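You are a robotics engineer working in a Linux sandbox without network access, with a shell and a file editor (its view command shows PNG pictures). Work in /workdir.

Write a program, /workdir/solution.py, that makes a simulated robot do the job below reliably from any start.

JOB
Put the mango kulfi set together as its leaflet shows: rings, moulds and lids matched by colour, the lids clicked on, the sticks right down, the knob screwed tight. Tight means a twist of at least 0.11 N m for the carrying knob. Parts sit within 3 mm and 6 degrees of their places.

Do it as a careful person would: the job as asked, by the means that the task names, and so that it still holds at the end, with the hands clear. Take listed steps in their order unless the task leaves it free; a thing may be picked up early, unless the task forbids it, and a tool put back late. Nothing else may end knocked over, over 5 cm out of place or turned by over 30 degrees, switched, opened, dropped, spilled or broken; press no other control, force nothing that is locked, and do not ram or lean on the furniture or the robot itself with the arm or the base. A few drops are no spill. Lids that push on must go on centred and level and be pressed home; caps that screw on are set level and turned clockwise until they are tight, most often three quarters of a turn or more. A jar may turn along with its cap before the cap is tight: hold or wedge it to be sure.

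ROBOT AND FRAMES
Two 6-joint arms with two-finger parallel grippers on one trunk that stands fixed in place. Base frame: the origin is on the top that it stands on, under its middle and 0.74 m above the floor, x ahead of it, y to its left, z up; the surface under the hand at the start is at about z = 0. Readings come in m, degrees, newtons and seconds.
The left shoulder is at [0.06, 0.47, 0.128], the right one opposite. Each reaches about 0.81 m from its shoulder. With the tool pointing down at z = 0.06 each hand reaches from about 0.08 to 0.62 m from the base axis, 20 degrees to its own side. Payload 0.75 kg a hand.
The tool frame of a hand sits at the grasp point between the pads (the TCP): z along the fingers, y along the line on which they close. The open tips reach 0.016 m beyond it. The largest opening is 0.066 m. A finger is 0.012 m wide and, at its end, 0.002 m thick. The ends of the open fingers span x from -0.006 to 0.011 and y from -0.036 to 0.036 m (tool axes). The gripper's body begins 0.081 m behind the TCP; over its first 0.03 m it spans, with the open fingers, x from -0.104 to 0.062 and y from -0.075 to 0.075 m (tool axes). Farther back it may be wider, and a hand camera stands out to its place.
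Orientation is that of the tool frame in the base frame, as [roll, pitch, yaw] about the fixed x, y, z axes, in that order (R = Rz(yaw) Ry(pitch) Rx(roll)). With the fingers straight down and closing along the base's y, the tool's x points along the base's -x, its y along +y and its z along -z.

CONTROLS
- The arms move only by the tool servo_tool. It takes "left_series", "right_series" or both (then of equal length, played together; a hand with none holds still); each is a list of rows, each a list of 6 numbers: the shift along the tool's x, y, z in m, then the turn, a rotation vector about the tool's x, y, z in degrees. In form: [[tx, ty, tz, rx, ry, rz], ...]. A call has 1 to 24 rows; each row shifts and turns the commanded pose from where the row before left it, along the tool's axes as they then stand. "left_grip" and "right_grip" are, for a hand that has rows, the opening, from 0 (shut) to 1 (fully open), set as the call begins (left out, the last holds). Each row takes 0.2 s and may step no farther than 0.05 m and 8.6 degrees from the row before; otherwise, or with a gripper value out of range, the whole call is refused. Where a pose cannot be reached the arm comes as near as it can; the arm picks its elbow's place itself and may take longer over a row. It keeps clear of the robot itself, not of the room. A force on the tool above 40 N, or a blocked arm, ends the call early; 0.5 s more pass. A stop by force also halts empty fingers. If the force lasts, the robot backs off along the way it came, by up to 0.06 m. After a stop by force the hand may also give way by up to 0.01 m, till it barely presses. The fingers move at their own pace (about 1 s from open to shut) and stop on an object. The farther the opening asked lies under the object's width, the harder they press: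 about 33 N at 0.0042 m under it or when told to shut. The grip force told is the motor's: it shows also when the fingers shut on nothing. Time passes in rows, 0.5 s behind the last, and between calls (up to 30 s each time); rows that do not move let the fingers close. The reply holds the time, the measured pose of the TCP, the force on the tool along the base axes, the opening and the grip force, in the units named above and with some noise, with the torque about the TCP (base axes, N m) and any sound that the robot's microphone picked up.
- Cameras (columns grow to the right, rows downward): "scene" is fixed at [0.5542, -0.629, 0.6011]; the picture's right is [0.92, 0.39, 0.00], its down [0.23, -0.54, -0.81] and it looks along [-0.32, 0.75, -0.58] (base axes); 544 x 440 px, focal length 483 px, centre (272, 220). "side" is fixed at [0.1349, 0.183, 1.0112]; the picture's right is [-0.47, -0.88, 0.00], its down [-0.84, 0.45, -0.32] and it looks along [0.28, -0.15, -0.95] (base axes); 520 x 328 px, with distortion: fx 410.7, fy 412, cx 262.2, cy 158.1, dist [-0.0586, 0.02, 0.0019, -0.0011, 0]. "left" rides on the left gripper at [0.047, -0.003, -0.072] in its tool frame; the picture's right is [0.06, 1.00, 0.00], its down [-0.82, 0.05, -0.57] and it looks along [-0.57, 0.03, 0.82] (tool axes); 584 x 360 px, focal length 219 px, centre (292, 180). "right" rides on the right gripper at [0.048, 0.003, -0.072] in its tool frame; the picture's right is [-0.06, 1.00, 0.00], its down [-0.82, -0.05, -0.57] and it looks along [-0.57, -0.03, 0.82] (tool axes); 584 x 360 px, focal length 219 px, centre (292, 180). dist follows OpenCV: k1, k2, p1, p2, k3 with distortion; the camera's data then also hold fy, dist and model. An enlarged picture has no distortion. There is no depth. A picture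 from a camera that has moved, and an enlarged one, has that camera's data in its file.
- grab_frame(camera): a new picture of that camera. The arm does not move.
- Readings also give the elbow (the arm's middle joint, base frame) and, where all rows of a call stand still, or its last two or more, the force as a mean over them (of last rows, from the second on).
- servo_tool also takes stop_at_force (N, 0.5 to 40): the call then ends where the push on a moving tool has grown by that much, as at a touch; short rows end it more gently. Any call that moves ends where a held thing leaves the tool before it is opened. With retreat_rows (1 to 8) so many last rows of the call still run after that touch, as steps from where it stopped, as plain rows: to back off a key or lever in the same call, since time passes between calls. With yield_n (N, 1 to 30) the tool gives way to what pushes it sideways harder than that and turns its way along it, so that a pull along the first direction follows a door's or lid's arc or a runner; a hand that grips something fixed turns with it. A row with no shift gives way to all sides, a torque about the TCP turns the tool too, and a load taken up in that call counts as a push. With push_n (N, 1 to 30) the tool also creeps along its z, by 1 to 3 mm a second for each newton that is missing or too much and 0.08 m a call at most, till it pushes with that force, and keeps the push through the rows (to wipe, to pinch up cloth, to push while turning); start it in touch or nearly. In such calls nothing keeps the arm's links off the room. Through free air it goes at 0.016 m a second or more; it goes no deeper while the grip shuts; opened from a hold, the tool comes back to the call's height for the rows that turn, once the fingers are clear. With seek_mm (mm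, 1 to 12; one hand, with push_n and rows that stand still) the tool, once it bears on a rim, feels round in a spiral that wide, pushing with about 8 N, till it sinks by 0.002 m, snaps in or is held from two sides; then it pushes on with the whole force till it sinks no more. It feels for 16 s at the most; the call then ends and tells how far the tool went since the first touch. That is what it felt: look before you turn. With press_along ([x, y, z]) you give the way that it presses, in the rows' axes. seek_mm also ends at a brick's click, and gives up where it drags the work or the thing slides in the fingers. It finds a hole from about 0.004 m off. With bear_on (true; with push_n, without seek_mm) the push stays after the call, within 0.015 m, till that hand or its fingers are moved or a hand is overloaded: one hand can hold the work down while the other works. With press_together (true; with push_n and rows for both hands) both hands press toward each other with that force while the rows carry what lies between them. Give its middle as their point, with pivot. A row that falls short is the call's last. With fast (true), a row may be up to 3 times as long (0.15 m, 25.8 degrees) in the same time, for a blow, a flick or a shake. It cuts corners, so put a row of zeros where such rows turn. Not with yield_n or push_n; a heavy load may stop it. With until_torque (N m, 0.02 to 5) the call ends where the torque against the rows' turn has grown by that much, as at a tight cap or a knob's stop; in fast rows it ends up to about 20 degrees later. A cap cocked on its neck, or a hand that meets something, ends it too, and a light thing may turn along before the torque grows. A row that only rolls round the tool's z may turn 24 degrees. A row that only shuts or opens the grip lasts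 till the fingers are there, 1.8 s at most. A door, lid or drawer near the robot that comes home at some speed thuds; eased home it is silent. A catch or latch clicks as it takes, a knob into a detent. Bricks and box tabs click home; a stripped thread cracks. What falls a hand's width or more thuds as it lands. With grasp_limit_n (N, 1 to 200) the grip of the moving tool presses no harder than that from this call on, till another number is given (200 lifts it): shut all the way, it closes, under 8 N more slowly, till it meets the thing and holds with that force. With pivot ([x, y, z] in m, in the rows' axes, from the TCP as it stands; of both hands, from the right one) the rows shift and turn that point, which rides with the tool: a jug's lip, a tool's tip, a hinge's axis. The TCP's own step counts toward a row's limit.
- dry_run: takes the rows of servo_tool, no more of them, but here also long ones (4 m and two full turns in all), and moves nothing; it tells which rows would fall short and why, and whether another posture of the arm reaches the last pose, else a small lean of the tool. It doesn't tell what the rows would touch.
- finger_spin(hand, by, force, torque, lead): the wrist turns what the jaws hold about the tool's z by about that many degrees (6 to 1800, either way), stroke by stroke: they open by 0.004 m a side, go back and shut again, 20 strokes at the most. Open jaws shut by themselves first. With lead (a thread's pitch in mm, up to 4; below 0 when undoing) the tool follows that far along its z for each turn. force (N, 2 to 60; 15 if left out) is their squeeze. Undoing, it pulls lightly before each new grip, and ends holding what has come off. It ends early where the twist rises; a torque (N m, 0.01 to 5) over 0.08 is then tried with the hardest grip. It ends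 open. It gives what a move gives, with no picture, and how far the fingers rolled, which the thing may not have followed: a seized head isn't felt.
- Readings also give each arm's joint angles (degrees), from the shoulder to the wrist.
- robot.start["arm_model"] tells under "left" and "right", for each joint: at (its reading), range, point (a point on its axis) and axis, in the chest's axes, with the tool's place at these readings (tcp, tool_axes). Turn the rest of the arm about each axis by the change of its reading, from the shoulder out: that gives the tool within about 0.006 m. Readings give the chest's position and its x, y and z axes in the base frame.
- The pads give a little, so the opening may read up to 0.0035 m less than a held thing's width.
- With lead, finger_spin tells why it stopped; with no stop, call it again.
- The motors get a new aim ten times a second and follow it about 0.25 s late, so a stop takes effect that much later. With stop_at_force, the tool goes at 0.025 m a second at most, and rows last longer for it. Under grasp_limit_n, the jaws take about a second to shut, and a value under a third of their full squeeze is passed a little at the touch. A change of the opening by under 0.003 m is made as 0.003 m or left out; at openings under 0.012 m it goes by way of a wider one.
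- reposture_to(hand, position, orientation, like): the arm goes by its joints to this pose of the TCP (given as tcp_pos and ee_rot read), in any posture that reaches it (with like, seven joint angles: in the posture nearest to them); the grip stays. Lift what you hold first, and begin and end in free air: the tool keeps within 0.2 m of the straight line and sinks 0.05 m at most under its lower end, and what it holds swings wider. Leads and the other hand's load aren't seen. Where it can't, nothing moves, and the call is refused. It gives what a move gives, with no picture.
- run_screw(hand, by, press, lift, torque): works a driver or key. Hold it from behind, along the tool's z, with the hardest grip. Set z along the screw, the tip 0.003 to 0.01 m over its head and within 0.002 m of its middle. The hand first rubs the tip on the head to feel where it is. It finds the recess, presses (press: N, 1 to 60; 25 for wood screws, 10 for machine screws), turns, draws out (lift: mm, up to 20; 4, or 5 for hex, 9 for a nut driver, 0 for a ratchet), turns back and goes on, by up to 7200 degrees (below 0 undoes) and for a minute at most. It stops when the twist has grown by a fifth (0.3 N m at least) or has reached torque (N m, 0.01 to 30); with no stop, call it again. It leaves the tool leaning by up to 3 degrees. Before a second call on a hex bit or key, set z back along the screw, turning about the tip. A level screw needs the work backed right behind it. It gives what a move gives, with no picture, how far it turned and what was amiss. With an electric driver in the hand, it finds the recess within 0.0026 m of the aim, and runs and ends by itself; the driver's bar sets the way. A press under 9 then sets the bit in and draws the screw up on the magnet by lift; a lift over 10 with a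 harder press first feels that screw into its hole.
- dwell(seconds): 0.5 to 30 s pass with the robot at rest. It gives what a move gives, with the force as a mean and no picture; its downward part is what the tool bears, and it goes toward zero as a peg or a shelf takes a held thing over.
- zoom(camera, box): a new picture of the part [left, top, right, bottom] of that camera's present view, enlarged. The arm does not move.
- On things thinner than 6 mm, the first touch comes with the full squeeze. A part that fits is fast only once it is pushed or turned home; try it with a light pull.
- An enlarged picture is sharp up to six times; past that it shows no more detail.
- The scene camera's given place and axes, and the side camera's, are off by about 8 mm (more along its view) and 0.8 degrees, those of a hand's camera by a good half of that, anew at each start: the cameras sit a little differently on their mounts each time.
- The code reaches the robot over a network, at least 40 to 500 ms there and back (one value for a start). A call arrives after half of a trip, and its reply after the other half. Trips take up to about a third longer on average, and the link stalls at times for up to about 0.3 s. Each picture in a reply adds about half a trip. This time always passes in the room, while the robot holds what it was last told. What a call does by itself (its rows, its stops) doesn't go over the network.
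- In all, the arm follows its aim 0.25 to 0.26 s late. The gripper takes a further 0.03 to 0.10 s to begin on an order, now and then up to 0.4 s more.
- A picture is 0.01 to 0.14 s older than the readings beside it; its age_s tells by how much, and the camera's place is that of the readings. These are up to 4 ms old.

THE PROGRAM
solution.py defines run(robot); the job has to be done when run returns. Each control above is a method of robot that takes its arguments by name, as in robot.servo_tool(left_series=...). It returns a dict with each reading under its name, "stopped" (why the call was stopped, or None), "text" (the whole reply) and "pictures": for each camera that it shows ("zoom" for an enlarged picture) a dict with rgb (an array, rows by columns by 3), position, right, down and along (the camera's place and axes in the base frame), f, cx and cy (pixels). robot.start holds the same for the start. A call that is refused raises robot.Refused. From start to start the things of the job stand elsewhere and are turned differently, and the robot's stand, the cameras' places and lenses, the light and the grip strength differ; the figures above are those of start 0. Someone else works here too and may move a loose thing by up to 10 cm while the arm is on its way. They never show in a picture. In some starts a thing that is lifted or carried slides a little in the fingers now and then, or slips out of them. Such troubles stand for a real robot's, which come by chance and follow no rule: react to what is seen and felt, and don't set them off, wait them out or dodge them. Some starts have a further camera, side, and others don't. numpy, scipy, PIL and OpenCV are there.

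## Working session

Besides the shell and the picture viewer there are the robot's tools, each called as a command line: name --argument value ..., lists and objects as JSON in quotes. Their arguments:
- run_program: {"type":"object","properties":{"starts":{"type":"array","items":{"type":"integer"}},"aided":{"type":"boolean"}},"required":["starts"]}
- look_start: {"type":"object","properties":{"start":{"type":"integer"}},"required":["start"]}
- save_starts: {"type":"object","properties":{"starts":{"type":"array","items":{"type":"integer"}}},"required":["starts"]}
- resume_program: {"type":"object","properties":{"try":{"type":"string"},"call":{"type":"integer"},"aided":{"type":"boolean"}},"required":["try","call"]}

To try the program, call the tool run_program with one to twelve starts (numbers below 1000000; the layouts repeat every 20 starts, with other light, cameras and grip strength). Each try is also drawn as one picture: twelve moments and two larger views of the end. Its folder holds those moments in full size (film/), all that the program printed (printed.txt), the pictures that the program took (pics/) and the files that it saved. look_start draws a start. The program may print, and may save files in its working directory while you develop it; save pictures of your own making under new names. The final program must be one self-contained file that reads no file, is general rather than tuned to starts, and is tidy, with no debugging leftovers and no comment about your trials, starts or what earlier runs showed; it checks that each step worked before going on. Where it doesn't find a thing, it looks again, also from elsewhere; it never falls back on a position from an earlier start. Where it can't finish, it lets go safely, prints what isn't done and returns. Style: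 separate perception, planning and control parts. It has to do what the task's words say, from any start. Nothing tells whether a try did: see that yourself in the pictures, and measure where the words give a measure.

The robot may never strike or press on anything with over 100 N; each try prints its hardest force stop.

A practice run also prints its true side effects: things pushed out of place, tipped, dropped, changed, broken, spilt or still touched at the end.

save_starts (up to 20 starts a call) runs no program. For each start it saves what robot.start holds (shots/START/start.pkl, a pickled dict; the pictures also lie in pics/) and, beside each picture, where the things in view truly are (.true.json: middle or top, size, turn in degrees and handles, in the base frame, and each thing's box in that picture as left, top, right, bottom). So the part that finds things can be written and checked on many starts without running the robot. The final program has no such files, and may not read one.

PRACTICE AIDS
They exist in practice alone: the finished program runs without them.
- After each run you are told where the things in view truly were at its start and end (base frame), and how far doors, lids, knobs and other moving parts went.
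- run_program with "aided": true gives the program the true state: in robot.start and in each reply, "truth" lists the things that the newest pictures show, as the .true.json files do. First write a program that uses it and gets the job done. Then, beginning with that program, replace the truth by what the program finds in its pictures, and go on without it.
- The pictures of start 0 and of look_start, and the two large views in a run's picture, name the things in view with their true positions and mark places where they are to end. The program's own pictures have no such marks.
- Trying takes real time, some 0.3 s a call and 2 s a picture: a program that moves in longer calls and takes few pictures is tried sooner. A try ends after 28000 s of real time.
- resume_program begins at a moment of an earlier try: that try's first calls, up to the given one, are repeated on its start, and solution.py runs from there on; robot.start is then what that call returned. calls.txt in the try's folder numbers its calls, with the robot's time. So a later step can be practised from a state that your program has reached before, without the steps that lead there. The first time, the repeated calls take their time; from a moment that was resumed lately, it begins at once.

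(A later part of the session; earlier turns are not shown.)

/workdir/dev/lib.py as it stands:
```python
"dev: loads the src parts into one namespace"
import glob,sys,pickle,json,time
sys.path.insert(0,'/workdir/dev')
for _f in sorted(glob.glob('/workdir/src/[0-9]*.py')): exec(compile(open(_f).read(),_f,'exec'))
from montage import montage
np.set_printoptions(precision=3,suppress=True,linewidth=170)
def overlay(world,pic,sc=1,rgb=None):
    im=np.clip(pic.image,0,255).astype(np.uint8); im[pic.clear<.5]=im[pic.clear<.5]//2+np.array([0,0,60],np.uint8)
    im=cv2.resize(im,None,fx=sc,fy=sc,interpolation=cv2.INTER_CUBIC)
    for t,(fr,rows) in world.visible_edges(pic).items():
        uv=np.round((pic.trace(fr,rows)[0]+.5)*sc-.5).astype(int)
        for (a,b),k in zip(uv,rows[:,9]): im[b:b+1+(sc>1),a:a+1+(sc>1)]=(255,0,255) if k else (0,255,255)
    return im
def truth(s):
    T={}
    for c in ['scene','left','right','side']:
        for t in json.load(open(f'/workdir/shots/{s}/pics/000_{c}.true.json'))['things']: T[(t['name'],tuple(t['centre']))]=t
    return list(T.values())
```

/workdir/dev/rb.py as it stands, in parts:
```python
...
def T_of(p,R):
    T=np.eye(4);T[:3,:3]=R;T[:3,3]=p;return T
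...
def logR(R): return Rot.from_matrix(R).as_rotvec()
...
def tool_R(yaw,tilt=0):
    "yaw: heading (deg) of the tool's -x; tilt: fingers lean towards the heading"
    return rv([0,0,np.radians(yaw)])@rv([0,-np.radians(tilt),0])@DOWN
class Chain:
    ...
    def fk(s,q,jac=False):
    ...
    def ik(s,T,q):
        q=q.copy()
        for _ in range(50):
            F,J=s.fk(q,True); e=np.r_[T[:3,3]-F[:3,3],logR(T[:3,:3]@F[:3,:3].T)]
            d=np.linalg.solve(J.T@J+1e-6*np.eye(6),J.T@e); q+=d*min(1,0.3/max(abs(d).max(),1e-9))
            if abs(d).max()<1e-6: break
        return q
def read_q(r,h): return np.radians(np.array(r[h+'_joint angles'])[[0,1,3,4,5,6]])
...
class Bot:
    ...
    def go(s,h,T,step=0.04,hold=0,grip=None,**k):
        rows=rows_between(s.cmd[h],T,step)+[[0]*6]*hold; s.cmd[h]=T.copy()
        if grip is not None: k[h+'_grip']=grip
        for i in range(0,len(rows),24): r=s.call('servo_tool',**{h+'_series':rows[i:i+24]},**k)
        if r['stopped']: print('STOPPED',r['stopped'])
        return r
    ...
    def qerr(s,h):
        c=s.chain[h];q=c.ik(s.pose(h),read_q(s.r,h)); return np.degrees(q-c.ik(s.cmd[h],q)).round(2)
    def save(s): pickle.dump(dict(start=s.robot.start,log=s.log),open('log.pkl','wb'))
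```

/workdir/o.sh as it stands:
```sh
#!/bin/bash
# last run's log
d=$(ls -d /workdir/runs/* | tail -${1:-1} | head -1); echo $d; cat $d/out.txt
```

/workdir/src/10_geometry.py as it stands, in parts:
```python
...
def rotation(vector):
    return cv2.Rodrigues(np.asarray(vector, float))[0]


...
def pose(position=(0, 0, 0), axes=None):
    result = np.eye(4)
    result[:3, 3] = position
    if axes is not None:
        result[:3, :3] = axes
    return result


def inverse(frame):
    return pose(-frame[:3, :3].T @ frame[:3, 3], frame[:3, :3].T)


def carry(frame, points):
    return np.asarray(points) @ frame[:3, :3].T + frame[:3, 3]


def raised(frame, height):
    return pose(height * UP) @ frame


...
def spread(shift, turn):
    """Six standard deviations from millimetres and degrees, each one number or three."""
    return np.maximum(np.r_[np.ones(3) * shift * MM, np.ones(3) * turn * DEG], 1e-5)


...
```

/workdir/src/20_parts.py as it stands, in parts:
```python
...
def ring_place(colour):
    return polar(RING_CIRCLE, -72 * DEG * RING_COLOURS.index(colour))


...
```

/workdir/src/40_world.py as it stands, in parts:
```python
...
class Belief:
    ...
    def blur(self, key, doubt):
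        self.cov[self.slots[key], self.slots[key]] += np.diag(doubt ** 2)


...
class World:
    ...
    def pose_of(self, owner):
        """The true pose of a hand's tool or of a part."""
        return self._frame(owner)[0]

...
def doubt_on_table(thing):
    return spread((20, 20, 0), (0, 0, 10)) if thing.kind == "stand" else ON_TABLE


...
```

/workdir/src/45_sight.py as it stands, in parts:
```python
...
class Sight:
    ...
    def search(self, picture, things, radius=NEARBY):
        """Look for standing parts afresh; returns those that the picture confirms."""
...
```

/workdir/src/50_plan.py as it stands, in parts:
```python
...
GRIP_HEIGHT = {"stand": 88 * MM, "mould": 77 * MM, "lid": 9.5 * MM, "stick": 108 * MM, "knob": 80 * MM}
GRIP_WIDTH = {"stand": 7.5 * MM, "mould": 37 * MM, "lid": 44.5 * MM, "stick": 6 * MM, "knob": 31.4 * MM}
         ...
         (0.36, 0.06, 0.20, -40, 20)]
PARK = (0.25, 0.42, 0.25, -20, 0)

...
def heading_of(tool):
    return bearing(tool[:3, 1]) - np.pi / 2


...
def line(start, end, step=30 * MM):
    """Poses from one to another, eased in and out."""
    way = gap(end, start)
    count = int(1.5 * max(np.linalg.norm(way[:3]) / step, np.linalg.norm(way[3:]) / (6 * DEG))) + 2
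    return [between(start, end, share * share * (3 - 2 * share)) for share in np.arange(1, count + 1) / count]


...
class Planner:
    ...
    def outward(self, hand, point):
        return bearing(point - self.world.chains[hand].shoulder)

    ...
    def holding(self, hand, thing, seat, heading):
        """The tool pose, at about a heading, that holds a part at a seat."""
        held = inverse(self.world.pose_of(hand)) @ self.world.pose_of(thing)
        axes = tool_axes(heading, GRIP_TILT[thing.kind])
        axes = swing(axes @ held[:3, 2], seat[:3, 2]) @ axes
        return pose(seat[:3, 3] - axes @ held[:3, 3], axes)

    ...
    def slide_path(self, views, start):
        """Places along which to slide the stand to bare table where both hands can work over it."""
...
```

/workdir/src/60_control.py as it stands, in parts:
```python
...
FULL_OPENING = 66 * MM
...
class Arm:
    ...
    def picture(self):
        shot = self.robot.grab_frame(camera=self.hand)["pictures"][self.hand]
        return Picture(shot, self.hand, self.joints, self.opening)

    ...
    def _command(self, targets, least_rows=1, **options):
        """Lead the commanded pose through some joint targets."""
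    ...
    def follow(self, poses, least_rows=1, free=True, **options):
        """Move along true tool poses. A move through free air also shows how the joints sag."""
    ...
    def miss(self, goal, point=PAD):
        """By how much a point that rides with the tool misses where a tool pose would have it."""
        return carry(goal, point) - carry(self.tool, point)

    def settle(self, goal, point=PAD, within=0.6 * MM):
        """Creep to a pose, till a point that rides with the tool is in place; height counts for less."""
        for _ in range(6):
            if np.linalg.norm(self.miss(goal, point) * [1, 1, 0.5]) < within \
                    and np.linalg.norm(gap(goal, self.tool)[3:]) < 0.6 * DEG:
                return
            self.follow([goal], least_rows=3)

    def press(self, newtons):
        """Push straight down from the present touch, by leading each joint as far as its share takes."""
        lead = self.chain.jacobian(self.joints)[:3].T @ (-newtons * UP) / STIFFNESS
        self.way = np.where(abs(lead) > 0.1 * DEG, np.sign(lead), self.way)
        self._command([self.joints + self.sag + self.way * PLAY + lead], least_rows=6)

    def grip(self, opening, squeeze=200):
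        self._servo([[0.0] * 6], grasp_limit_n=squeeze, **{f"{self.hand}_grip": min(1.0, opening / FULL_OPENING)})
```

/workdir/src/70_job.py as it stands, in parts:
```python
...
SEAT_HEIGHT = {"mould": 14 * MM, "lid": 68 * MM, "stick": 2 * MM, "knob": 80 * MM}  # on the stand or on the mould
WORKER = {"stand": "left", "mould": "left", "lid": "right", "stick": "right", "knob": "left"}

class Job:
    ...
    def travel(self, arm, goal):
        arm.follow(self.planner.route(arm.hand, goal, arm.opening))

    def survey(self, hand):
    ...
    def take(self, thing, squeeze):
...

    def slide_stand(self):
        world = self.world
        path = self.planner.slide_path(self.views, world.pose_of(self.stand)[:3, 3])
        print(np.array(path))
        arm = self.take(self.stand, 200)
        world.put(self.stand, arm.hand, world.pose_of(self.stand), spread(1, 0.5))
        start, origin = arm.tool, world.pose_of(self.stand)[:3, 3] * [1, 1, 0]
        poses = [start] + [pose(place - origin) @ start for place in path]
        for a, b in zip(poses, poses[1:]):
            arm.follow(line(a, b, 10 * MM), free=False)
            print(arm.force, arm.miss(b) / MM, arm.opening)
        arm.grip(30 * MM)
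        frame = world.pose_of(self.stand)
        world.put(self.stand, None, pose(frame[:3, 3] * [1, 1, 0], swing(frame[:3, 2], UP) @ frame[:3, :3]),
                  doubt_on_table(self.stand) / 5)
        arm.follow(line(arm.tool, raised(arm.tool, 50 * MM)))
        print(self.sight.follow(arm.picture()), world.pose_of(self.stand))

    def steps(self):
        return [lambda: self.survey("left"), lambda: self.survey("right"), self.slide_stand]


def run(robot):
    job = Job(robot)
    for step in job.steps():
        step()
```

View /workdir/runs/008_start0/film.png

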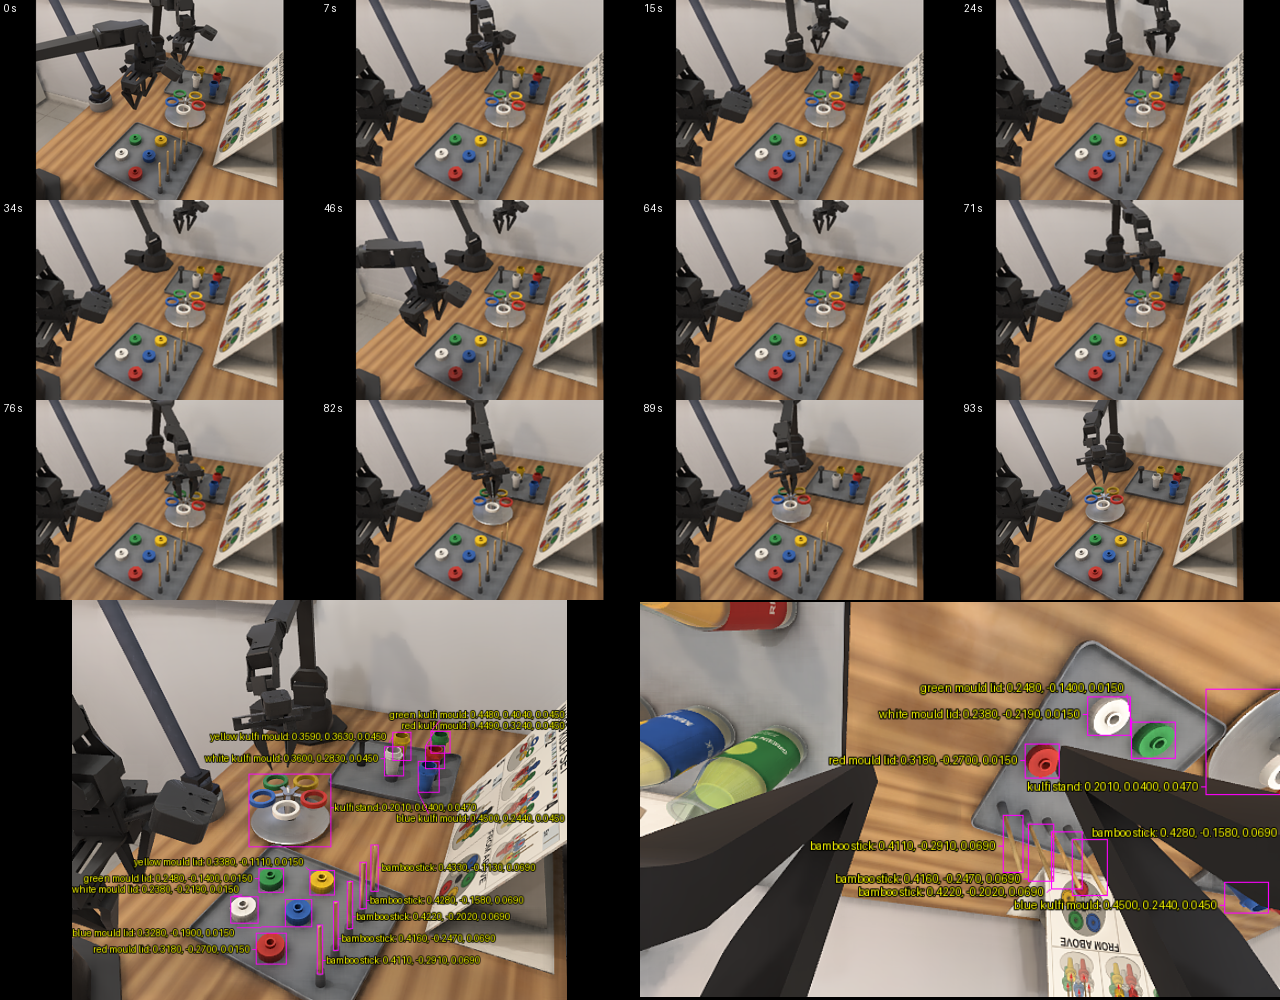

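```bash
cd /workdir
python3 - <<'E'
p='src/50_plan.py'; s=open(p).read()
s=s.replace("PARK = (0.25, 0.42, 0.25, -20, 0)","PARK = (0.27, 0.36, 0.25, -20, 0)")
open(p,'w').write(s)
p='src/60_control.py'; s=open(p).read()
s=s.replace('''    def grip(self''','''    def relax(self):
        """Stay in place and stop pushing."""
        self.way = np.zeros(6)
        self._command([self.joints + self.sag], least_rows=3)

    def drag(self, poses):
        """Move along true tool poses against a steady resistance, and stop pulling at the end."""
        sag = self.sag
        for start, end in zip([self.tool] + poses, poses):
            self.follow(line(start, end, 10 * MM))
        self.sag = sag
        self.relax()

    def grip(self''')
open(p,'w').write(s)
p='src/70_job.py'; s=open(p).read()
a=s.index("    def slide_stand(self):"); b=s.index("def run(robot)")
s=s[:a]+'''    def slide_stand(self):
        world = self.world
        path = self.planner.slide_path(self.views, world.pose_of(self.stand)[:3, 3])
        self.views = []
        arm = self.take(self.stand, 200)
        frame, start = world.pose_of(self.stand), arm.tool
        arm.drag([pose(place - frame[:3, 3]) @ start for place in path])
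        world.put(self.stand, None, pose((arm.tool - start)[:3, 3] * [1, 1, 0]) @ frame, doubt_on_table(self.stand))
        arm.grip(FULL_OPENING)
        self.travel(arm, raised(arm.tool, 70 * MM))
        self.sight.search(arm.picture(), [self.stand])
        print(path[-1], world.pose_of(self.stand)[:3, 3])

    def fit(self, thing, parent, offset, squeeze):
        world, planner = self.world, self.planner
        arm = self.take(thing, squeeze)
        frame = world.pose_of(thing)
        world.put(thing, arm.hand, pose(frame[:3, 3], rotation(heading_of(arm.tool) * UP)), HELD, GRIP_HEIGHT[thing.kind])
        thing.on_tray = False
        arm.follow(line(arm.tool, raised(arm.tool, 40 * MM), 10 * MM))
        print("lifted", arm.opening, arm.force)

        def goal(height):
            seat = world.pose_of(parent) @ pose(offset)
            seat = pose(seat[:3, 3] + height * UP)
            return planner.holding(arm.hand, thing, seat, planner.outward(arm.hand, seat[:3, 3]))

        depth = DEPTH[thing.kind]
        self.travel(arm, goal(depth + 12 * MM))
        world.belief.blur(self.stand, spread((1, 1, 0), (0, 0, 1)))
        seen = self.sight.follow(arm.picture())
        print("held", world.belief[thing][:3] / MM, world.belief[thing][3:] / DEG, thing in seen)
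        tip = (inverse(arm.tool) @ world.pose_of(thing))[:3, 3]
        arm.follow(line(arm.tool, goal(depth + 3 * MM), 4 * MM))
        arm.settle(goal(depth + 3 * MM), tip)
        arm.follow(line(arm.tool, goal(0), 6 * MM), free=False, stop_at_force=20)
        print("down", arm.miss(goal(0), tip) / MM, arm.force)
        if thing.kind == "lid":
            for newtons in (10, 20, 28):
                arm.press(newtons)
                print("pressed", newtons, arm.miss(goal(0), tip) / MM, arm.force)
        if thing.kind == "knob":
            return
        arm.relax()
        arm.grip(GRIP_WIDTH[thing.kind] + 14 * MM)
        world.put(thing, parent, world.pose_of(parent) @ pose(offset), spread((1.5, 1.5, 3), (2, 2, 0)), thing.height / 2)
        arm.follow(line(arm.tool, raised(arm.tool, 45 * MM), 12 * MM))
        arm.grip(FULL_OPENING)
        seen = self.sight.follow(arm.picture())
        print("seated", world.belief[thing][:3] / MM, world.belief[thing][3:] / DEG, thing in seen)

    def far_first(self, hand):
        stand, shoulder = self.world.pose_of(self.stand), self.world.chains[hand].shoulder
        return sorted(RING_COLOURS, key=lambda colour: -np.linalg.norm(carry(stand, ring_place(colour)) - shoulder))

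    def steps(self):
        steps = [lambda: self.survey("left"), lambda: self.survey("right"), self.slide_stand]
        for k in range(5):
            steps.append(lambda k=k: self.fit(self.moulds[self.far_first("left")[k]], self.stand,
                                              ring_place(self.far_first("left")[k]) + SEAT_HEIGHT["mould"] * UP, 18))
        for k in range(5):
            steps.append(lambda k=k: self.fit(self.lids[self.far_first("right")[k]], self.moulds[self.far_first("right")[k]],
                                              SEAT_HEIGHT["lid"] * UP, 200))
        for k in range(5):
            steps.append(lambda k=k: self.fit(max((s for s in self.sticks if s.on_tray), key=lambda s: self.world.pose_of(s)[1, 3]),
                                              self.moulds[self.far_first("right")[k]], SEAT_HEIGHT["stick"] * UP, 200))
        steps.append(lambda: self.fit(self.knob, self.stand, SEAT_HEIGHT["knob"] * UP, 200))
        return steps


'''+s[b:]
s=s.replace('''WORKER =''','''DEPTH = {"mould": 66 * MM, "lid": 14 * MM, "stick": 88 * MM, "knob": 14 * MM}  # how far a part goes into its place
HELD = spread((2, 1, 2), (2, 4, 0))
WORKER =''')
open(p,'w').write(s)
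E
cat > solution.py <<'E'
import sys; sys.path.insert(0,'/workdir/dev')
import harness
def run(robot): harness.run(robot,resume='008_start0/ck_022.pkl',last=8)
E
```

```text
(no output)
```

resume_program --try "008_start0" --call 22

```text
start 0: the program ran to its end; ended at 325 s after 163 calls; force stops 0; side effects: none; picture: runs/009_start0/film.png
truly, at the start (base frame, m): kulfi stand middle [0.371, 0.075, 0.047], turned 80.0 degrees; red kulfi mould middle [0.449, 0.324, 0.045], turned -89.0 degrees; yellow kulfi mould middle [0.359, 0.363, 0.045], turned -89.0 degrees; green kulfi mould middle [0.448, 0.404, 0.045], turned -89.0 degrees; blue kulfi mould middle [0.45, 0.244, 0.045], turned -89.0 degrees; white kulfi mould middle [0.36, 0.283, 0.045], turned -89.0 degrees; bamboo stick middle [0.433, -0.113, 0.069], turned -97.0 degrees; bamboo stick middle [0.428, -0.158, 0.069], turned -97.0 degrees; bamboo stick middle [0.422, -0.202, 0.069], turned -97.0 degrees; bamboo stick middle [0.416, -0.247, 0.069], turned -97.0 degrees; bamboo stick middle [0.411, -0.291, 0.069], turned -97.0 degrees; red mould lid middle [0.318, -0.27, 0.015], turned -97.0 degrees; yellow mould lid middle [0.338, -0.111, 0.015], turned -97.0 degrees; green mould lid middle [0.248, -0.14, 0.015], turned -97.0 degrees; blue mould lid middle [0.328, -0.19, 0.015], turned -97.0 degrees; white mould lid middle [0.238, -0.219, 0.015], turned -97.0 degrees
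truly, at the end (base frame, m): kulfi stand middle [0.168, 0.032, 0.047], turned 82.0 degrees; red kulfi mould middle [0.223, 0.025, 0.055], turned -143.0 degrees; yellow kulfi mould middle [0.192, 0.083, 0.055], turned -140.0 degrees; green kulfi mould middle [0.128, 0.071, 0.055], turned -160.0 degrees; blue kulfi mould middle [0.119, 0.006, 0.055], turned -146.0 degrees; white kulfi mould middle [0.178, -0.023, 0.055], turned -119.0 degrees; bamboo stick middle [0.433, -0.113, 0.069], turned -97.0 degrees; bamboo stick middle [0.428, -0.157, 0.069], turned -97.0 degrees; bamboo stick middle [0.422, -0.202, 0.069], turned -97.0 degrees; bamboo stick middle [0.416, -0.247, 0.069], turned -97.0 degrees; bamboo stick middle [0.411, -0.291, 0.069], turned -97.0 degrees; red mould lid middle [0.318, -0.27, 0.015], turned -97.0 degrees; yellow mould lid middle [0.375, -0.159, 0.015], turned -101.0 degrees; green mould lid middle [0.248, -0.14, 0.015], turned -97.0 degrees; blue mould lid middle [0.328, -0.19, 0.015], turned -97.0 degrees; white mould lid middle [0.238, -0.219, 0.015], turned -97.0 degrees
```

```bash
cd /workdir; ./o.sh
```

```text
/workdir/runs/009_start0
   [27] follow left 0.2s: basti,grlid,ststa,whlid,yelid
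   [32] settle 3x [-0.3 -0.8 -0.9] -> [0.4 0.4 0.4]
stand held 0.007 32.6 [ 0.0303  0.3725 -0.2308] [-3.06  3.54 -0.12]
   [45] search left 1.1s: ststa
[0.18  0.036 0.   ] [0.1667 0.0324 0.    ]
== step 2 done at call 45, 26s
   [48] follow left 0.2s: blmou,grmou,remou,ststa,whmou,yemou
   [56] settle 6x [ 0.8  0.3 -1.1] -> [ 1.8 -0.8 -0.7]
white mould held 0.0343 15.1 [ 2.7859 -1.4239 -0.662 ] [ 2.89 -1.62 -0.38]
lifted 0.0343 [ 0.3 -0.9 -4.1]
   [61] follow left 0.2s: basti,relid,ststa,whlid,whmou,yelid
held [ 2.9712 -0.6932 -2.5554] [-0.2709  1.8641  0.    ] True
   [68] settle 6x [-1.3  1.8 -0.9] -> [-0.9 -1.4  1.5]
down [-0.5716  1.4953 -2.9933] [-0.7 -1.9  1.8]
   [74] follow left 0.2s: basti,bllid,grlid,relid,ststa,whlid,whmou,yelid
seated [-0.2199  0.1647 -0.4026] [ 0.4532 -0.4281  0.    ] True
== step 3 done at call 74, 35s
   [78] follow left 0.2s: blmou,grmou,remou
   [85] settle 5x [ 0.6 -1.1 -1.0] -> [-0.4 -0.3  0.2]
red mould held 0.0343 15.7 [ 0.9119 -0.8391 -0.6614] [ 3.62 -1.48 -0.56]
lifted 0.0343 [ 1.5 -0.8 -3.1]
   [90] follow left 0.2s: basti,basti,bllid,relid,remou,ststa,whlid,whmou
held [ 2.1721  0.773  -2.3304] [ 0.5517  0.9876 -0.    ] True
   [94] settle 3x [-2.6  0.2  1.0] -> [-0.5 -0.1 -0.2]
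down [-0.9642  1.5879 -1.1325] [ 1.  -2.1  2.5]
   [100] follow left 0.3s: basti,basti,basti,basti,bllid,grlid,relid,remou,ststa,whlid,whmou,yelid
seated [ 0.0098  0.0743 -0.5281] [0.5084 0.1077 0.    ] True
== step 4 done at call 100, 32s
   [103] follow left 0.2s: blmou
   [111] settle 6x [0.5 0.8 1.3] -> [ 0.4  1.3 -0.3]
blue mould held 0.0385 15.7 [-0.2989  1.2351  0.2988] [-2.54  1.36  0.37]
lifted 0.0385 [ 0.   0.1 -4.1]
   [116] follow left 0.2s: basti,blmou,remou,ststa,whlid,whmou,yelid
held [ 1.9622 -0.8194 -1.9606] [ 0.8441 -0.4875  0.    ] True
   [120] settle 3x [-2.2  0.6 -0.3] -> [-0.2 -0.3 -0.4]
down [-2.7247  0.8576 -0.0513] [ 0.1 -2.1  2.3]
   [126] follow left 0.2s: blmou,grlid,relid,remou,ststa,whlid,whmou,yelid
seated [-0.2596 -0.3834 -0.3183] [ 0.153  -0.3882  0.    ] True
== step 5 done at call 126, 35s
   [130] follow left 0.2s: grmou,yemou
   [138] settle 6x [1.0 0.7 0.6] -> [-0.8 -0.2 -2.6]
yellow mould held 0.0339 14.9 [-2.5823  0.0921 -4.5994] [ 0.56 -0.35 -1.43]
lifted 0.0339 [ 0.6  0.1 -3.1]
   [143] follow left 0.2s: basti,basti,bllid,blmou,grlid,relid,ststa,whlid,yelid,yemou
held [ 0.9972  0.8902 -0.6417] [-0.9782 -0.3636 -0.    ] True
   [144] settle 0x [ 0.0 -0.5 -0.7] -> [ 0.0 -0.5 -0.7]
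down [-0.6151  0.2574 -0.8348] [ 0.3 -0.6  2.2]
   [150] follow left 0.3s: basti,basti,basti,basti,bllid,blmou,grlid,relid,remou,ststa,whlid,whmou,yelid,yemou
seated [-0.3279  0.0053 -0.3813] [ 0.2031 -0.1837  0.    ] True
== step 6 done at call 150, 29s
   [154] follow left 0.1s: grmou
   [162] settle 6x [1.5 0.8 0.9] -> [1.9 0.2 3.2]
green mould held 0.0423 16.5 [2.8013 0.1993 5.2641] [ 0.2  -0.07  2.44]
lifted 0.0423 [ 1.7 -0.1 -3.5]
   [167] follow left 0.2s: grlid,grmou,relid,remou,ststa,whlid,whmou,yemou
held [ 0.9928 -0.7193 -1.061 ] [ 0.6144 -0.1098  0.    ] True
   [174] settle 6x [-1.2 -0.1 -1.2] -> [ 0.4  0.7 -0.4]
down [-0.7647 -0.5524 -0.9741] [0.2 0.2 6.3]
   [180] follow left 0.3s: basti,bllid,blmou,grlid,grmou,relid,ststa,whlid,whmou,yemou
seated [-0.5261  0.1444 -0.2682] [ 0.3283 -0.7574  0.    ] True
== step 7 done at call 180, 42s
   [185] follow right 0.2s: basti,basti,blkno,grlid,ststa
Traceback (most recent call last):
  File "/workdir/dev/harness.py", line 48, in run
    t=time.time(); step(); print(f'== step {k} done at call {spy.n}, {time.time()-t:.0f}s'); save(job,spy,k+1)
                   ~~~~^^
  File "/workdir/src/70_job.py", line 128, in <lambda>
    steps.append(lambda k=k: self.fit(self.lids[self.far_first("right")[k]], self.moulds[self.far_first("right")[k]],
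                             ~~~~~~~~^^^^^^^^^^^^^^^^^^^^^^^^^^^^^^^^^^^^^^^^^^^^^^^^^^^^^^^^^^^^^^^^^^^^^^^^^^^^^^^^
  File "/workdir/src/70_job.py", line 82, in fit
    arm = self.take(thing, squeeze)
  File "/workdir/src/70_job.py", line 58, in take
    raise Trouble(f"the {thing.name} is not where it was")
lib.Trouble: the yellow lid is not where it was
```

```bash
cd /workdir; cat > solution.py <<'E'
import sys,time; sys.path.insert(0,'/workdir/dev')
from rb import *
def run(robot):
    b=Bot(robot); h='left'; ch=b.chain[h]
    sys.stdout=open('out.txt','w',buffering=1)
    np.set_printoptions(precision=2,suppress=True,linewidth=160,floatmode='fixed',sign=' ')
    b.go('right',T_of([0.27,-0.36,0.25],tool_R(20)))
    def q(): return ch.ik(b.pose(h),read_q(b.r,h))
    P=T_of([0.2,0.03,0.12],tool_R(-72,15))
    b.go(h,P,hold=2,grip=0); q0=q()
    def show(tag): print(tag,'c',np.degrees(ch.ik(b.cmd[h],q0)-q0),'lag',-b.qerr(h),'p',(b.pose(h)-P)[:3,3]*1000,np.degrees(logR(b.pose(h)[:3,:3]@P[:3,:3].T)))
    show('start')
    for k in range(3): b.go(h,P); show('zero')
    c=ch.ik(P,q0)
    for j,d,n in[(1,.1,22),(1,-.1,22),(2,.1,12),(2,-.1,16),(0,.06,8),(0,-.06,10)]:
        for k in range(n):
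            c[j]+=np.radians(d); b.go(h,ch.fk(c)); show(f'j{j}')
    b.save(); sys.stdout=sys.__stdout__
E
```

```text
(no output)
```

resume_program --try "008_start0" --call 0

```text
refused: call: 1 to 42 in that try
```

```bash
cd /workdir; ./o.sh | sed 's/c \[[^]]*\]//' 
```

```text
/workdir/runs/009_start0
   [27] follow left 0.2s: basti,grlid,ststa,whlid,yelid
   [32] settle 3x [-0.3 -0.8 -0.9] -> [0.4 0.4 0.4]
stand held 0.007 32.6 [ 0.0303  0.3725 -0.2308] [-3.06  3.54 -0.12]
   [45] search left 1.1s: ststa
[0.18  0.036 0.   ] [0.1667 0.0324 0.    ]
== step 2 done at call 45, 26s
   [48] follow left 0.2s: blmou,grmou,remou,ststa,whmou,yemou
   [56] settle 6x [ 0.8  0.3 -1.1] -> [ 1.8 -0.8 -0.7]
white mould held 0.0343 15.1 [ 2.7859 -1.4239 -0.662 ] [ 2.89 -1.62 -0.38]
lifted 0.0343 [ 0.3 -0.9 -4.1]
   [61] follow left 0.2s: basti,relid,ststa,whlid,whmou,yelid
held [ 2.9712 -0.6932 -2.5554] [-0.2709  1.8641  0.    ] True
   [68] settle 6x [-1.3  1.8 -0.9] -> [-0.9 -1.4  1.5]
down [-0.5716  1.4953 -2.9933] [-0.7 -1.9  1.8]
   [74] follow left 0.2s: basti,bllid,grlid,relid,ststa,whlid,whmou,yelid
seated [-0.2199  0.1647 -0.4026] [ 0.4532 -0.4281  0.    ] True
== step 3 done at call 74, 35s
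   [78] follow left 0.2s: blmou,grmou,remou
   [85] settle 5x [ 0.6 -1.1 -1.0] -> [-0.4 -0.3  0.2]
red mould held 0.0343 15.7 [ 0.9119 -0.8391 -0.6614] [ 3.62 -1.48 -0.56]
lifted 0.0343 [ 1.5 -0.8 -3.1]
   [90] follow left 0.2s: basti,basti,bllid,relid,remou,ststa,whlid,whmou
held [ 2.1721  0.773  -2.3304] [ 0.5517  0.9876 -0.    ] True
   [94] settle 3x [-2.6  0.2  1.0] -> [-0.5 -0.1 -0.2]
down [-0.9642  1.5879 -1.1325] [ 1.  -2.1  2.5]
   [100] follow left 0.3s: basti,basti,basti,basti,bllid,grlid,relid,remou,ststa,whlid,whmou,yelid
seated [ 0.0098  0.0743 -0.5281] [0.5084 0.1077 0.    ] True
== step 4 done at call 100, 32s
   [103] follow left 0.2s: blmou
   [111] settle 6x [0.5 0.8 1.3] -> [ 0.4  1.3 -0.3]
blue mould held 0.0385 15.7 [-0.2989  1.2351  0.2988] [-2.54  1.36  0.37]
lifted 0.0385 [ 0.   0.1 -4.1]
   [116] follow left 0.2s: basti,blmou,remou,ststa,whlid,whmou,yelid
held [ 1.9622 -0.8194 -1.9606] [ 0.8441 -0.4875  0.    ] True
   [120] settle 3x [-2.2  0.6 -0.3] -> [-0.2 -0.3 -0.4]
down [-2.7247  0.8576 -0.0513] [ 0.1 -2.1  2.3]
   [126] follow left 0.2s: blmou,grlid,relid,remou,ststa,whlid,whmou,yelid
seated [-0.2596 -0.3834 -0.3183] [ 0.153  -0.3882  0.    ] True
== step 5 done at call 126, 35s
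   [130] follow left 0.2s: grmou,yemou
   [138] settle 6x [1.0 0.7 0.6] -> [-0.8 -0.2 -2.6]
yellow mould held 0.0339 14.9 [-2.5823  0.0921 -4.5994] [ 0.56 -0.35 -1.43]
lifted 0.0339 [ 0.6  0.1 -3.1]
   [143] follow left 0.2s: basti,basti,bllid,blmou,grlid,relid,ststa,whlid,yelid,yemou
held [ 0.9972  0.8902 -0.6417] [-0.9782 -0.3636 -0.    ] True
   [144] settle 0x [ 0.0 -0.5 -0.7] -> [ 0.0 -0.5 -0.7]
down [-0.6151  0.2574 -0.8348] [ 0.3 -0.6  2.2]
   [150] follow left 0.3s: basti,basti,basti,basti,bllid,blmou,grlid,relid,remou,ststa,whlid,whmou,yelid,yemou
seated [-0.3279  0.0053 -0.3813] [ 0.2031 -0.1837  0.    ] True
== step 6 done at call 150, 29s
   [154] follow left 0.1s: grmou
   [162] settle 6x [1.5 0.8 0.9] -> [1.9 0.2 3.2]
green mould held 0.0423 16.5 [2.8013 0.1993 5.2641] [ 0.2  -0.07  2.44]
lifted 0.0423 [ 1.7 -0.1 -3.5]
   [167] follow left 0.2s: grlid,grmou,relid,remou,ststa,whlid,whmou,yemou
held [ 0.9928 -0.7193 -1.061 ] [ 0.6144 -0.1098  0.    ] True
   [174] settle 6x [-1.2 -0.1 -1.2] -> [ 0.4  0.7 -0.4]
down [-0.7647 -0.5524 -0.9741] [0.2 0.2 6.3]
   [180] follow left 0.3s: basti,bllid,blmou,grlid,grmou,relid,ststa,whlid,whmou,yemou
seated [-0.5261  0.1444 -0.2682] [ 0.3283 -0.7574  0.    ] True
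== step 7 done at call 180, 42s
   [185] follow right 0.2s: basti,basti,blkno,grlid,ststa
Traceback (most recent call last):
  File "/workdir/dev/harness.py", line 48, in run
    t=time.time(); step(); print(f'== step {k} done at call {spy.n}, {time.time()-t:.0f}s'); save(job,spy,k+1)
                   ~~~~^^
  File "/workdir/src/70_job.py", line 128, in <lambda>
    steps.append(lambda k=k: self.fit(self.lids[self.far_first("right")[k]], self.moulds[self.far_first("right")[k]],
                             ~~~~~~~~^^^^^^^^^^^^^^^^^^^^^^^^^^^^^^^^^^^^^^^^^^^^^^^^^^^^^^^^^^^^^^^^^^^^^^^^^^^^^^^^
  File "/workdir/src/70_job.py", line 82, in fit
    arm = self.take(thing, squeeze)
  File "/workdir/src/70_job.py", line 58, in take
    raise Trouble(f"the {thing.name} is not where it was")
lib.Trouble: the yellow lid is not where it was
```

run_program --starts '[0]'

```text
start 0: the program ran to its end; ended at 75 s after 95 calls; force stops 0; side effects: none; picture: runs/010_start0/film.png
truly, at the start (base frame, m): kulfi stand middle [0.371, 0.075, 0.047], turned 80.0 degrees; red kulfi mould middle [0.449, 0.324, 0.045], turned -89.0 degrees; yellow kulfi mould middle [0.359, 0.363, 0.045], turned -89.0 degrees; green kulfi mould middle [0.448, 0.404, 0.045], turned -89.0 degrees; blue kulfi mould middle [0.45, 0.244, 0.045], turned -89.0 degrees; white kulfi mould middle [0.36, 0.283, 0.045], turned -89.0 degrees; bamboo stick middle [0.433, -0.113, 0.069], turned -97.0 degrees; bamboo stick middle [0.428, -0.158, 0.069], turned -97.0 degrees; bamboo stick middle [0.422, -0.202, 0.069], turned -97.0 degrees; bamboo stick middle [0.416, -0.247, 0.069], turned -97.0 degrees; bamboo stick middle [0.411, -0.291, 0.069], turned -97.0 degrees; red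 mould lid middle [0.318, -0.27, 0.015], turned -97.0 degrees; yellow mould lid middle [0.338, -0.111, 0.015], turned -97.0 degrees; green mould lid middle [0.248, -0.14, 0.015], turned -97.0 degrees; blue mould lid middle [0.328, -0.19, 0.015], turned -97.0 degrees; white mould lid middle [0.238, -0.219, 0.015], turned -97.0 degrees
truly, at the end (base frame, m): kulfi stand middle [0.371, 0.075, 0.047], turned 80.0 degrees; red kulfi mould middle [0.449, 0.324, 0.045], turned -89.0 degrees; yellow kulfi mould middle [0.359, 0.363, 0.045], turned -89.0 degrees; green kulfi mould middle [0.448, 0.404, 0.045], turned -89.0 degrees; blue kulfi mould middle [0.45, 0.244, 0.045], turned -89.0 degrees; white kulfi mould middle [0.36, 0.283, 0.045], turned -89.0 degrees; bamboo stick middle [0.433, -0.113, 0.069], turned -97.0 degrees; bamboo stick middle [0.428, -0.158, 0.069], turned -97.0 degrees; bamboo stick middle [0.422, -0.202, 0.069], turned -97.0 degrees; bamboo stick middle [0.416, -0.247, 0.069], turned -97.0 degrees; bamboo stick middle [0.411, -0.291, 0.069], turned -97.0 degrees; red mould lid middle [0.318, -0.27, 0.015], turned -97.0 degrees; yellow mould lid middle [0.338, -0.111, 0.015], turned -97.0 degrees; green mould lid middle [0.248, -0.14, 0.015], turned -97.0 degrees; blue mould lid middle [0.328, -0.19, 0.015], turned -97.0 degrees; white mould lid middle [0.238, -0.219, 0.015], turned -97.0 degrees
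```

```bash
cd /workdir; ./o.sh | sed 's/c \[[^]]*\]//; s/  */ /g' | head -100
```

```text
/workdir/runs/010_start0
start lag [-0.07 -0.42 -0.23 0.65 0.14 -0.91] p [ 1.00 1.10 -4.60] [ 0.60 -0.21 0.60]
zero lag [-0.08 -0.40 -0.26 0.65 0.15 -0.92] p [ 0.90 1.20 -4.60] [ 0.60 -0.21 0.60]
zero lag [-0.08 -0.38 -0.29 0.65 0.16 -0.92] p [ 0.90 1.30 -4.60] [ 0.60 -0.21 0.60]
zero lag [-0.08 -0.38 -0.29 0.65 0.16 -0.92] p [ 0.90 1.30 -4.60] [ 0.60 -0.21 0.60]
j1 lag [-0.05 -0.24 -0.35 0.55 0.28 -0.55] p [ 0.90 1.20 -4.50] [ 0.50 -0.24 0.30]
j1 lag [-0.04 -0.12 -0.37 0.55 0.29 -0.54] p [ 0.90 1.30 -4.50] [ 0.50 -0.24 0.30]
j1 lag [-0.05 -0.03 -0.34 0.55 0.26 -0.55] p [ 0.90 1.20 -4.40] [ 0.50 -0.24 0.30]
j1 lag [-0.15 0.15 -0.41 0.55 0.26 -0.55] p [ 0.00 1.30 -4.20] [ 0.50 -0.24 0.20]
j1 lag [-0.13 0.23 -0.34 0.54 0.11 -0.52] p [ 0.10 1.50 -4.10] [ 0.60 -0.21 0.20]
j1 lag [-0.18 0.31 -0.32 0.68 0.10 -0.65] p [ 0.10 1.40 -4.10] [ 0.63 -0.30 0.23]
j1 lag [-0.19 0.40 -0.28 0.68 0.08 -0.65] p [ 0.10 1.30 -4.00] [ 0.63 -0.30 0.23]
j1 lag [-0.19 0.48 -0.26 0.68 0.07 -0.66] p [ 0.10 1.20 -4.00] [ 0.63 -0.30 0.23]
j1 lag [-0.19 0.49 -0.19 0.68 0.19 -0.66] p [ 0.30 0.50 -4.20] [ 0.53 -0.34 0.23]
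j1 lag [-0.22 0.43 -0.32 0.69 0.28 -0.69] p [ 0.00 0.80 -6.20] [ 0.72 -0.27 0.23]
j1 lag [-0.22 0.52 -0.33 0.69 0.30 -0.69] p [ 0.00 0.80 -6.30] [ 0.72 -0.27 0.23]
j1 lag [-0.18 0.50 -0.24 0.68 0.23 -0.65] p [ 0.30 0.70 -6.80] [ 0.82 -0.24 0.23]
j1 lag [-0.18 0.60 -0.25 0.68 0.25 -0.65] p [ 0.30 0.70 -6.90] [ 0.82 -0.24 0.23]
j1 lag [-0.21 0.41 -0.22 0.68 0.21 -0.68] p [ 0.10 0.70 -9.10] [ 1.10 -0.15 0.23]
j1 lag [-0.21 0.51 -0.22 0.68 0.21 -0.68] p [ 0.10 0.70 -9.10] [ 1.10 -0.15 0.23]
j1 lag [-0.19 0.52 -0.17 0.67 0.15 -0.66] p [ 0.20 0.70 -9.60] [ 1.20 -0.12 0.22]
j1 lag [-0.17 0.20 -0.15 0.66 0.04 -0.63] p [ 0.20 1.10 -12.90] [ 1.67 0.03 0.22]
j1 lag [-0.18 0.28 -0.12 0.66 0.03 -0.64] p [ 0.20 1.00 -12.90] [ 1.67 0.03 0.22]
j1 lag [-0.18 0.38 -0.14 0.66 0.05 -0.64] p [ 0.20 1.00 -13.00] [ 1.67 0.03 0.22]
j1 lag [-0.18 0.48 -0.15 0.67 0.17 -0.64] p [ 0.30 0.70 -13.00] [ 1.58 0.00 0.22]
j1 lag [-0.18 0.34 -0.15 0.66 0.10 -0.64] p [ 0.20 1.00 -14.90] [ 1.86 0.10 0.22]
j1 lag [-0.18 0.44 -0.16 0.66 0.11 -0.64] p [ 0.20 1.00 -15.00] [ 1.86 0.10 0.22]
j1 lag [-0.18 0.34 -0.16 0.66 0.11 -0.64] p [ 0.20 1.00 -15.00] [ 1.86 0.10 0.22]
j1 lag [-0.18 0.16 -0.08 0.66 -0.09 -0.63] p [ 0.10 1.30 -15.30] [ 2.05 0.16 0.22]
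j1 lag [-0.19 0.03 -0.01 0.66 -0.23 -0.64] p [ 0.00 1.40 -15.30] [ 2.15 0.19 0.22]
j1 lag [-0.17 -0.07 -0.04 0.65 -0.30 -0.62] p [ 0.00 1.80 -15.50] [ 2.24 0.22 0.22]
j1 lag [-0.09 -0.19 0.01 0.39 -0.33 -0.40] p [ -0.10 1.60 -15.40] [ 2.18 0.40 0.17]
j1 lag [-0.11 -0.29 0.04 0.49 -0.35 -0.37] p [ 0.10 1.60 -15.30] [ 2.21 0.31 0.10]
j1 lag [-0.11 -0.35 -0.02 0.49 -0.23 -0.38] p [ 0.10 1.50 -15.20] [ 2.12 0.28 0.10]
j1 lag [-0.11 -0.48 0.05 0.62 0.12 -0.45] p [ 0.90 0.10 -14.70] [ 1.77 0.06 0.12]
j1 lag [-0.14 -0.57 0.04 0.62 0.12 -0.48] p [ 0.70 0.10 -14.70] [ 1.77 0.06 0.12]
j1 lag [-0.14 -0.66 0.05 0.62 0.10 -0.48] p [ 0.70 0.10 -14.60] [ 1.77 0.06 0.12]
j1 lag [-0.15 -0.75 0.05 0.63 0.09 -0.50] p [ 0.60 0.10 -14.50] [ 1.77 0.06 0.12]
j1 lag [-0.19 -0.84 0.06 0.54 -0.12 -0.58] p [ -0.10 0.60 -14.60] [ 1.93 0.22 0.20]
j1 lag [-0.19 -0.91 0.02 0.42 -0.01 -0.52] p [ -0.40 0.30 -14.50] [ 1.80 0.28 0.17]
j1 lag [-0.12 -1.01 0.06 0.40 -0.05 -0.44] p [ 0.10 0.40 -14.30] [ 1.80 0.28 0.17]
j1 lag [-0.11 -1.10 0.09 0.40 -0.09 -0.42] p [ 0.20 0.40 -14.10] [ 1.80 0.28 0.17]
j1 lag [-0.08 -0.97 -0.02 0.49 0.18 -0.35] p [ 0.80 0.10 -12.60] [ 1.45 0.06 0.10]
j1 lag [-0.08 -1.06 -0.01 0.49 0.17 -0.35] p [ 0.80 0.10 -12.50] [ 1.45 0.06 0.10]
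j1 lag [-0.08 -1.15 0.01 0.49 0.13 -0.35] p [ 0.80 0.10 -12.30] [ 1.45 0.06 0.10]
j1 lag [-0.09 -1.17 -0.09 0.49 0.15 -0.36] p [ 0.60 0.50 -12.20] [ 1.45 0.06 0.10]
j1 lag [-0.08 -1.21 -0.08 0.49 -0.02 -0.35] p [ 0.50 1.00 -11.80] [ 1.55 0.09 0.10]
j1 lag [-0.05 -1.16 0.01 0.24 -0.06 -0.18] p [ 0.20 0.50 -10.10] [ 1.30 0.22 0.05]
j1 lag [ 0.00 -1.09 -0.02 0.35 0.01 -0.19] p [ 0.90 0.60 -8.90] [ 1.14 0.06 0.07]
j2 lag [-0.02 -1.01 0.07 0.48 0.04 -0.28] p [ 1.10 0.60 -8.30] [ 1.07 -0.06 0.10]
j2 lag [-0.02 -1.01 0.18 0.48 0.02 -0.28] p [ 1.10 0.60 -8.20] [ 1.07 -0.06 0.10]
j2 lag [ 0.02 -0.80 0.12 0.44 0.07 -0.13] p [ 1.10 1.20 -7.40] [ 0.98 -0.09 0.00]
j2 lag [-0.00 -0.83 0.30 0.47 -0.18 -0.26] p [ 0.90 1.60 -7.40] [ 1.17 -0.03 0.10]
j2 lag [-0.02 -0.82 0.41 0.47 -0.19 -0.28] p [ 0.80 1.60 -7.30] [ 1.17 -0.03 0.10]
j2 lag [-0.03 -0.76 0.40 0.48 -0.05 -0.29] p [ 0.70 1.60 -7.30] [ 1.07 -0.06 0.10]
j2 lag [-0.01 -0.81 0.40 0.47 -0.10 -0.27] p [ 0.60 2.30 -8.30] [ 1.26 0.00 0.10]
j2 lag [-0.03 -0.75 0.38 0.57 0.07 -0.25] p [ 0.70 2.40 -8.40] [ 1.20 -0.12 0.02]
j2 lag [-0.06 -0.76 0.39 0.58 0.07 -0.28] p [ 0.40 2.80 -9.00] [ 1.29 -0.09 0.02]
j2 lag [-0.05 -0.74 0.46 0.58 0.07 -0.27] p [ 0.40 2.90 -9.00] [ 1.29 -0.09 0.02]
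j2 lag [-0.03 -0.75 0.30 0.57 0.14 -0.25] p [ 0.20 4.00 -10.50] [ 1.48 -0.03 0.02]
j2 lag [-0.05 -0.71 0.32 0.70 0.18 -0.34] p [ 0.30 4.30 -10.60] [ 1.51 -0.12 0.05]
j2 lag [-0.05 -0.69 0.20 0.69 0.19 -0.34] p [ 0.30 4.40 -10.60] [ 1.51 -0.12 0.05]
j2 lag [-0.06 -0.67 0.07 0.70 0.10 -0.35] p [ 0.10 4.80 -10.70] [ 1.61 -0.09 0.05]
j2 lag [-0.03 -0.68 0.04 0.59 -0.16 -0.35] p [ -0.10 5.30 -10.60] [ 1.77 0.06 0.12]
j2 lag [-0.02 -0.60 -0.11 0.35 -0.09 -0.21] p [ -0.70 5.10 -10.20] [ 1.61 0.22 0.07]
j2 lag [-0.04 -0.59 -0.17 0.36 -0.05 -0.23] p [-0.70 4.70 -9.80] [ 1.52 0.19 0.07]
j2 lag [-0.04 -0.60 -0.18 0.36 -0.11 -0.24] p [-0.70 4.50 -9.50] [ 1.52 0.19 0.07]
j2 lag [-0.09 -0.60 -0.14 0.52 -0.16 -0.47] p [-0.40 4.00 -8.70] [ 1.45 0.07 0.20]
j2 lag [-0.06 -0.65 -0.01 0.48 -0.34 -0.32] p [-0.10 3.50 -7.90] [ 1.45 0.06 0.10]
j2 lag [-0.06 -0.60 -0.16 0.48 -0.24 -0.32] p [-0.10 3.40 -7.70] [ 1.36 0.03 0.10]
j2 lag [-0.07 -0.52 -0.27 0.37 -0.21 -0.27] p [-0.50 3.20 -7.10] [ 1.23 0.09 0.07]
j2 lag [-0.02 -0.53 -0.32 0.35 -0.26 -0.21] p [-0.10 3.20 -6.90] [ 1.23 0.09 0.07]
j2 lag [-0.02 -0.52 -0.36 0.57 0.17 -0.24] p [ 1.00 1.70 -6.10] [ 0.82 -0.24 0.03]
j2 lag [-0.02 -0.52 -0.44 0.60 0.15 -0.35] p [ 1.10 1.70 -6.00] [ 0.82 -0.24 0.13]
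j2 lag [-0.07 -0.49 -0.49 0.61 0.18 -0.40] p [ 0.90 1.30 -5.50] [ 0.72 -0.27 0.13]
j2 lag [-0.05 -0.47 -0.42 0.61 0.08 -0.38] p [ 1.20 0.80 -4.40] [ 0.62 -0.31 0.13]
j2 lag [-0.07 -0.52 -0.14 0.61 -0.24 -0.40] p [ 1.30 0.00 -2.90] [ 0.62 -0.31 0.13]
j0 lag [-0.02 -0.48 -0.16 0.62 -0.17 -0.41] p [ 1.30 -0.20 -2.60] [ 0.53 -0.34 0.13]
j0 lag [ 0.04 -0.49 -0.12 0.62 -0.19 -0.42] p [ 1.30 -0.30 -2.50] [ 0.53 -0.34 0.13]
j0 lag [ 0.15 -0.50 -0.06 0.60 -0.25 -0.36] p [ 1.70 -0.30 -2.20] [ 0.53 -0.34 0.13]
j0 lag [ 0.04 -0.53 0.02 0.65 -0.29 -0.55] p [ 0.60 -0.90 -2.10] [ 0.53 -0.34 0.13]
j0 lag [ 0.07 -0.45 -0.11 0.22 0.16 -0.05] p [-0.60 -2.20 -1.80] [ 0.06 -0.18 -0.25]
j0 lag [ 0.08 -0.45 -0.11 0.35 0.16 -0.18] p [-0.60 -2.20 -1.80] [ 0.09 -0.28 -0.22]
j0 lag [-0.01 -0.41 -0.12 0.40 0.13 -0.35] p [-1.70 -2.40 -1.60] [ 0.09 -0.28 -0.22]
j0 lag [ 0.05 -0.41 -0.12 0.40 0.13 -0.35] p [-1.70 -2.40 -1.60] [ 0.09 -0.28 -0.22]
j0 lag [-0.06 -0.39 -0.14 0.53 0.12 -0.47] p [-1.70 -2.30 -1.50] [ 0.12 -0.37 -0.20]
j0 lag [-0.12 -0.40 -0.10 0.54 0.10 -0.47] p [-1.70 -2.40 -1.40] [ 0.12 -0.37 -0.20]
j0 lag [-0.18 -0.40 -0.09 0.54 0.08 -0.47] p [-1.70 -2.40 -1.30] [ 0.12 -0.37 -0.20]
j0 lag [-0.23 -0.40 -0.07 0.53 0.06 -0.46] p [-1.60 -2.40 -1.20] [ 0.12 -0.37 -0.20]
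j0 lag [-0.28 -0.41 -0.03 0.53 0.03 -0.44] p [-1.50 -2.50 -1.10] [ 0.12 -0.37 -0.20]
j0 lag [-0.36 -0.42 -0.01 0.53 0.03 -0.46] p [-1.60 -2.60 -1.10] [ 0.12 -0.37 -0.20]
j0 lag [-0.26 -0.38 -0.10 0.49 0.17 -0.29] p [-0.50 -2.30 -1.10] [ 0.02 -0.40 -0.20]
j0 lag [-0.31 -0.37 -0.09 0.45 0.15 -0.16] p [-0.50 -2.30 -1.00] [ 0.02 -0.40 -0.30]
j0 lag [-0.34 -0.38 -0.05 0.69 0.12 -0.65] p [ 0.40 -2.10 -0.90] [ 0.05 -0.49 0.13]
j0 lag [-0.32 -0.39 -0.06 0.69 0.14 -0.67] p [ 1.00 -1.90 -1.00] [ 0.05 -0.49 0.23]
```

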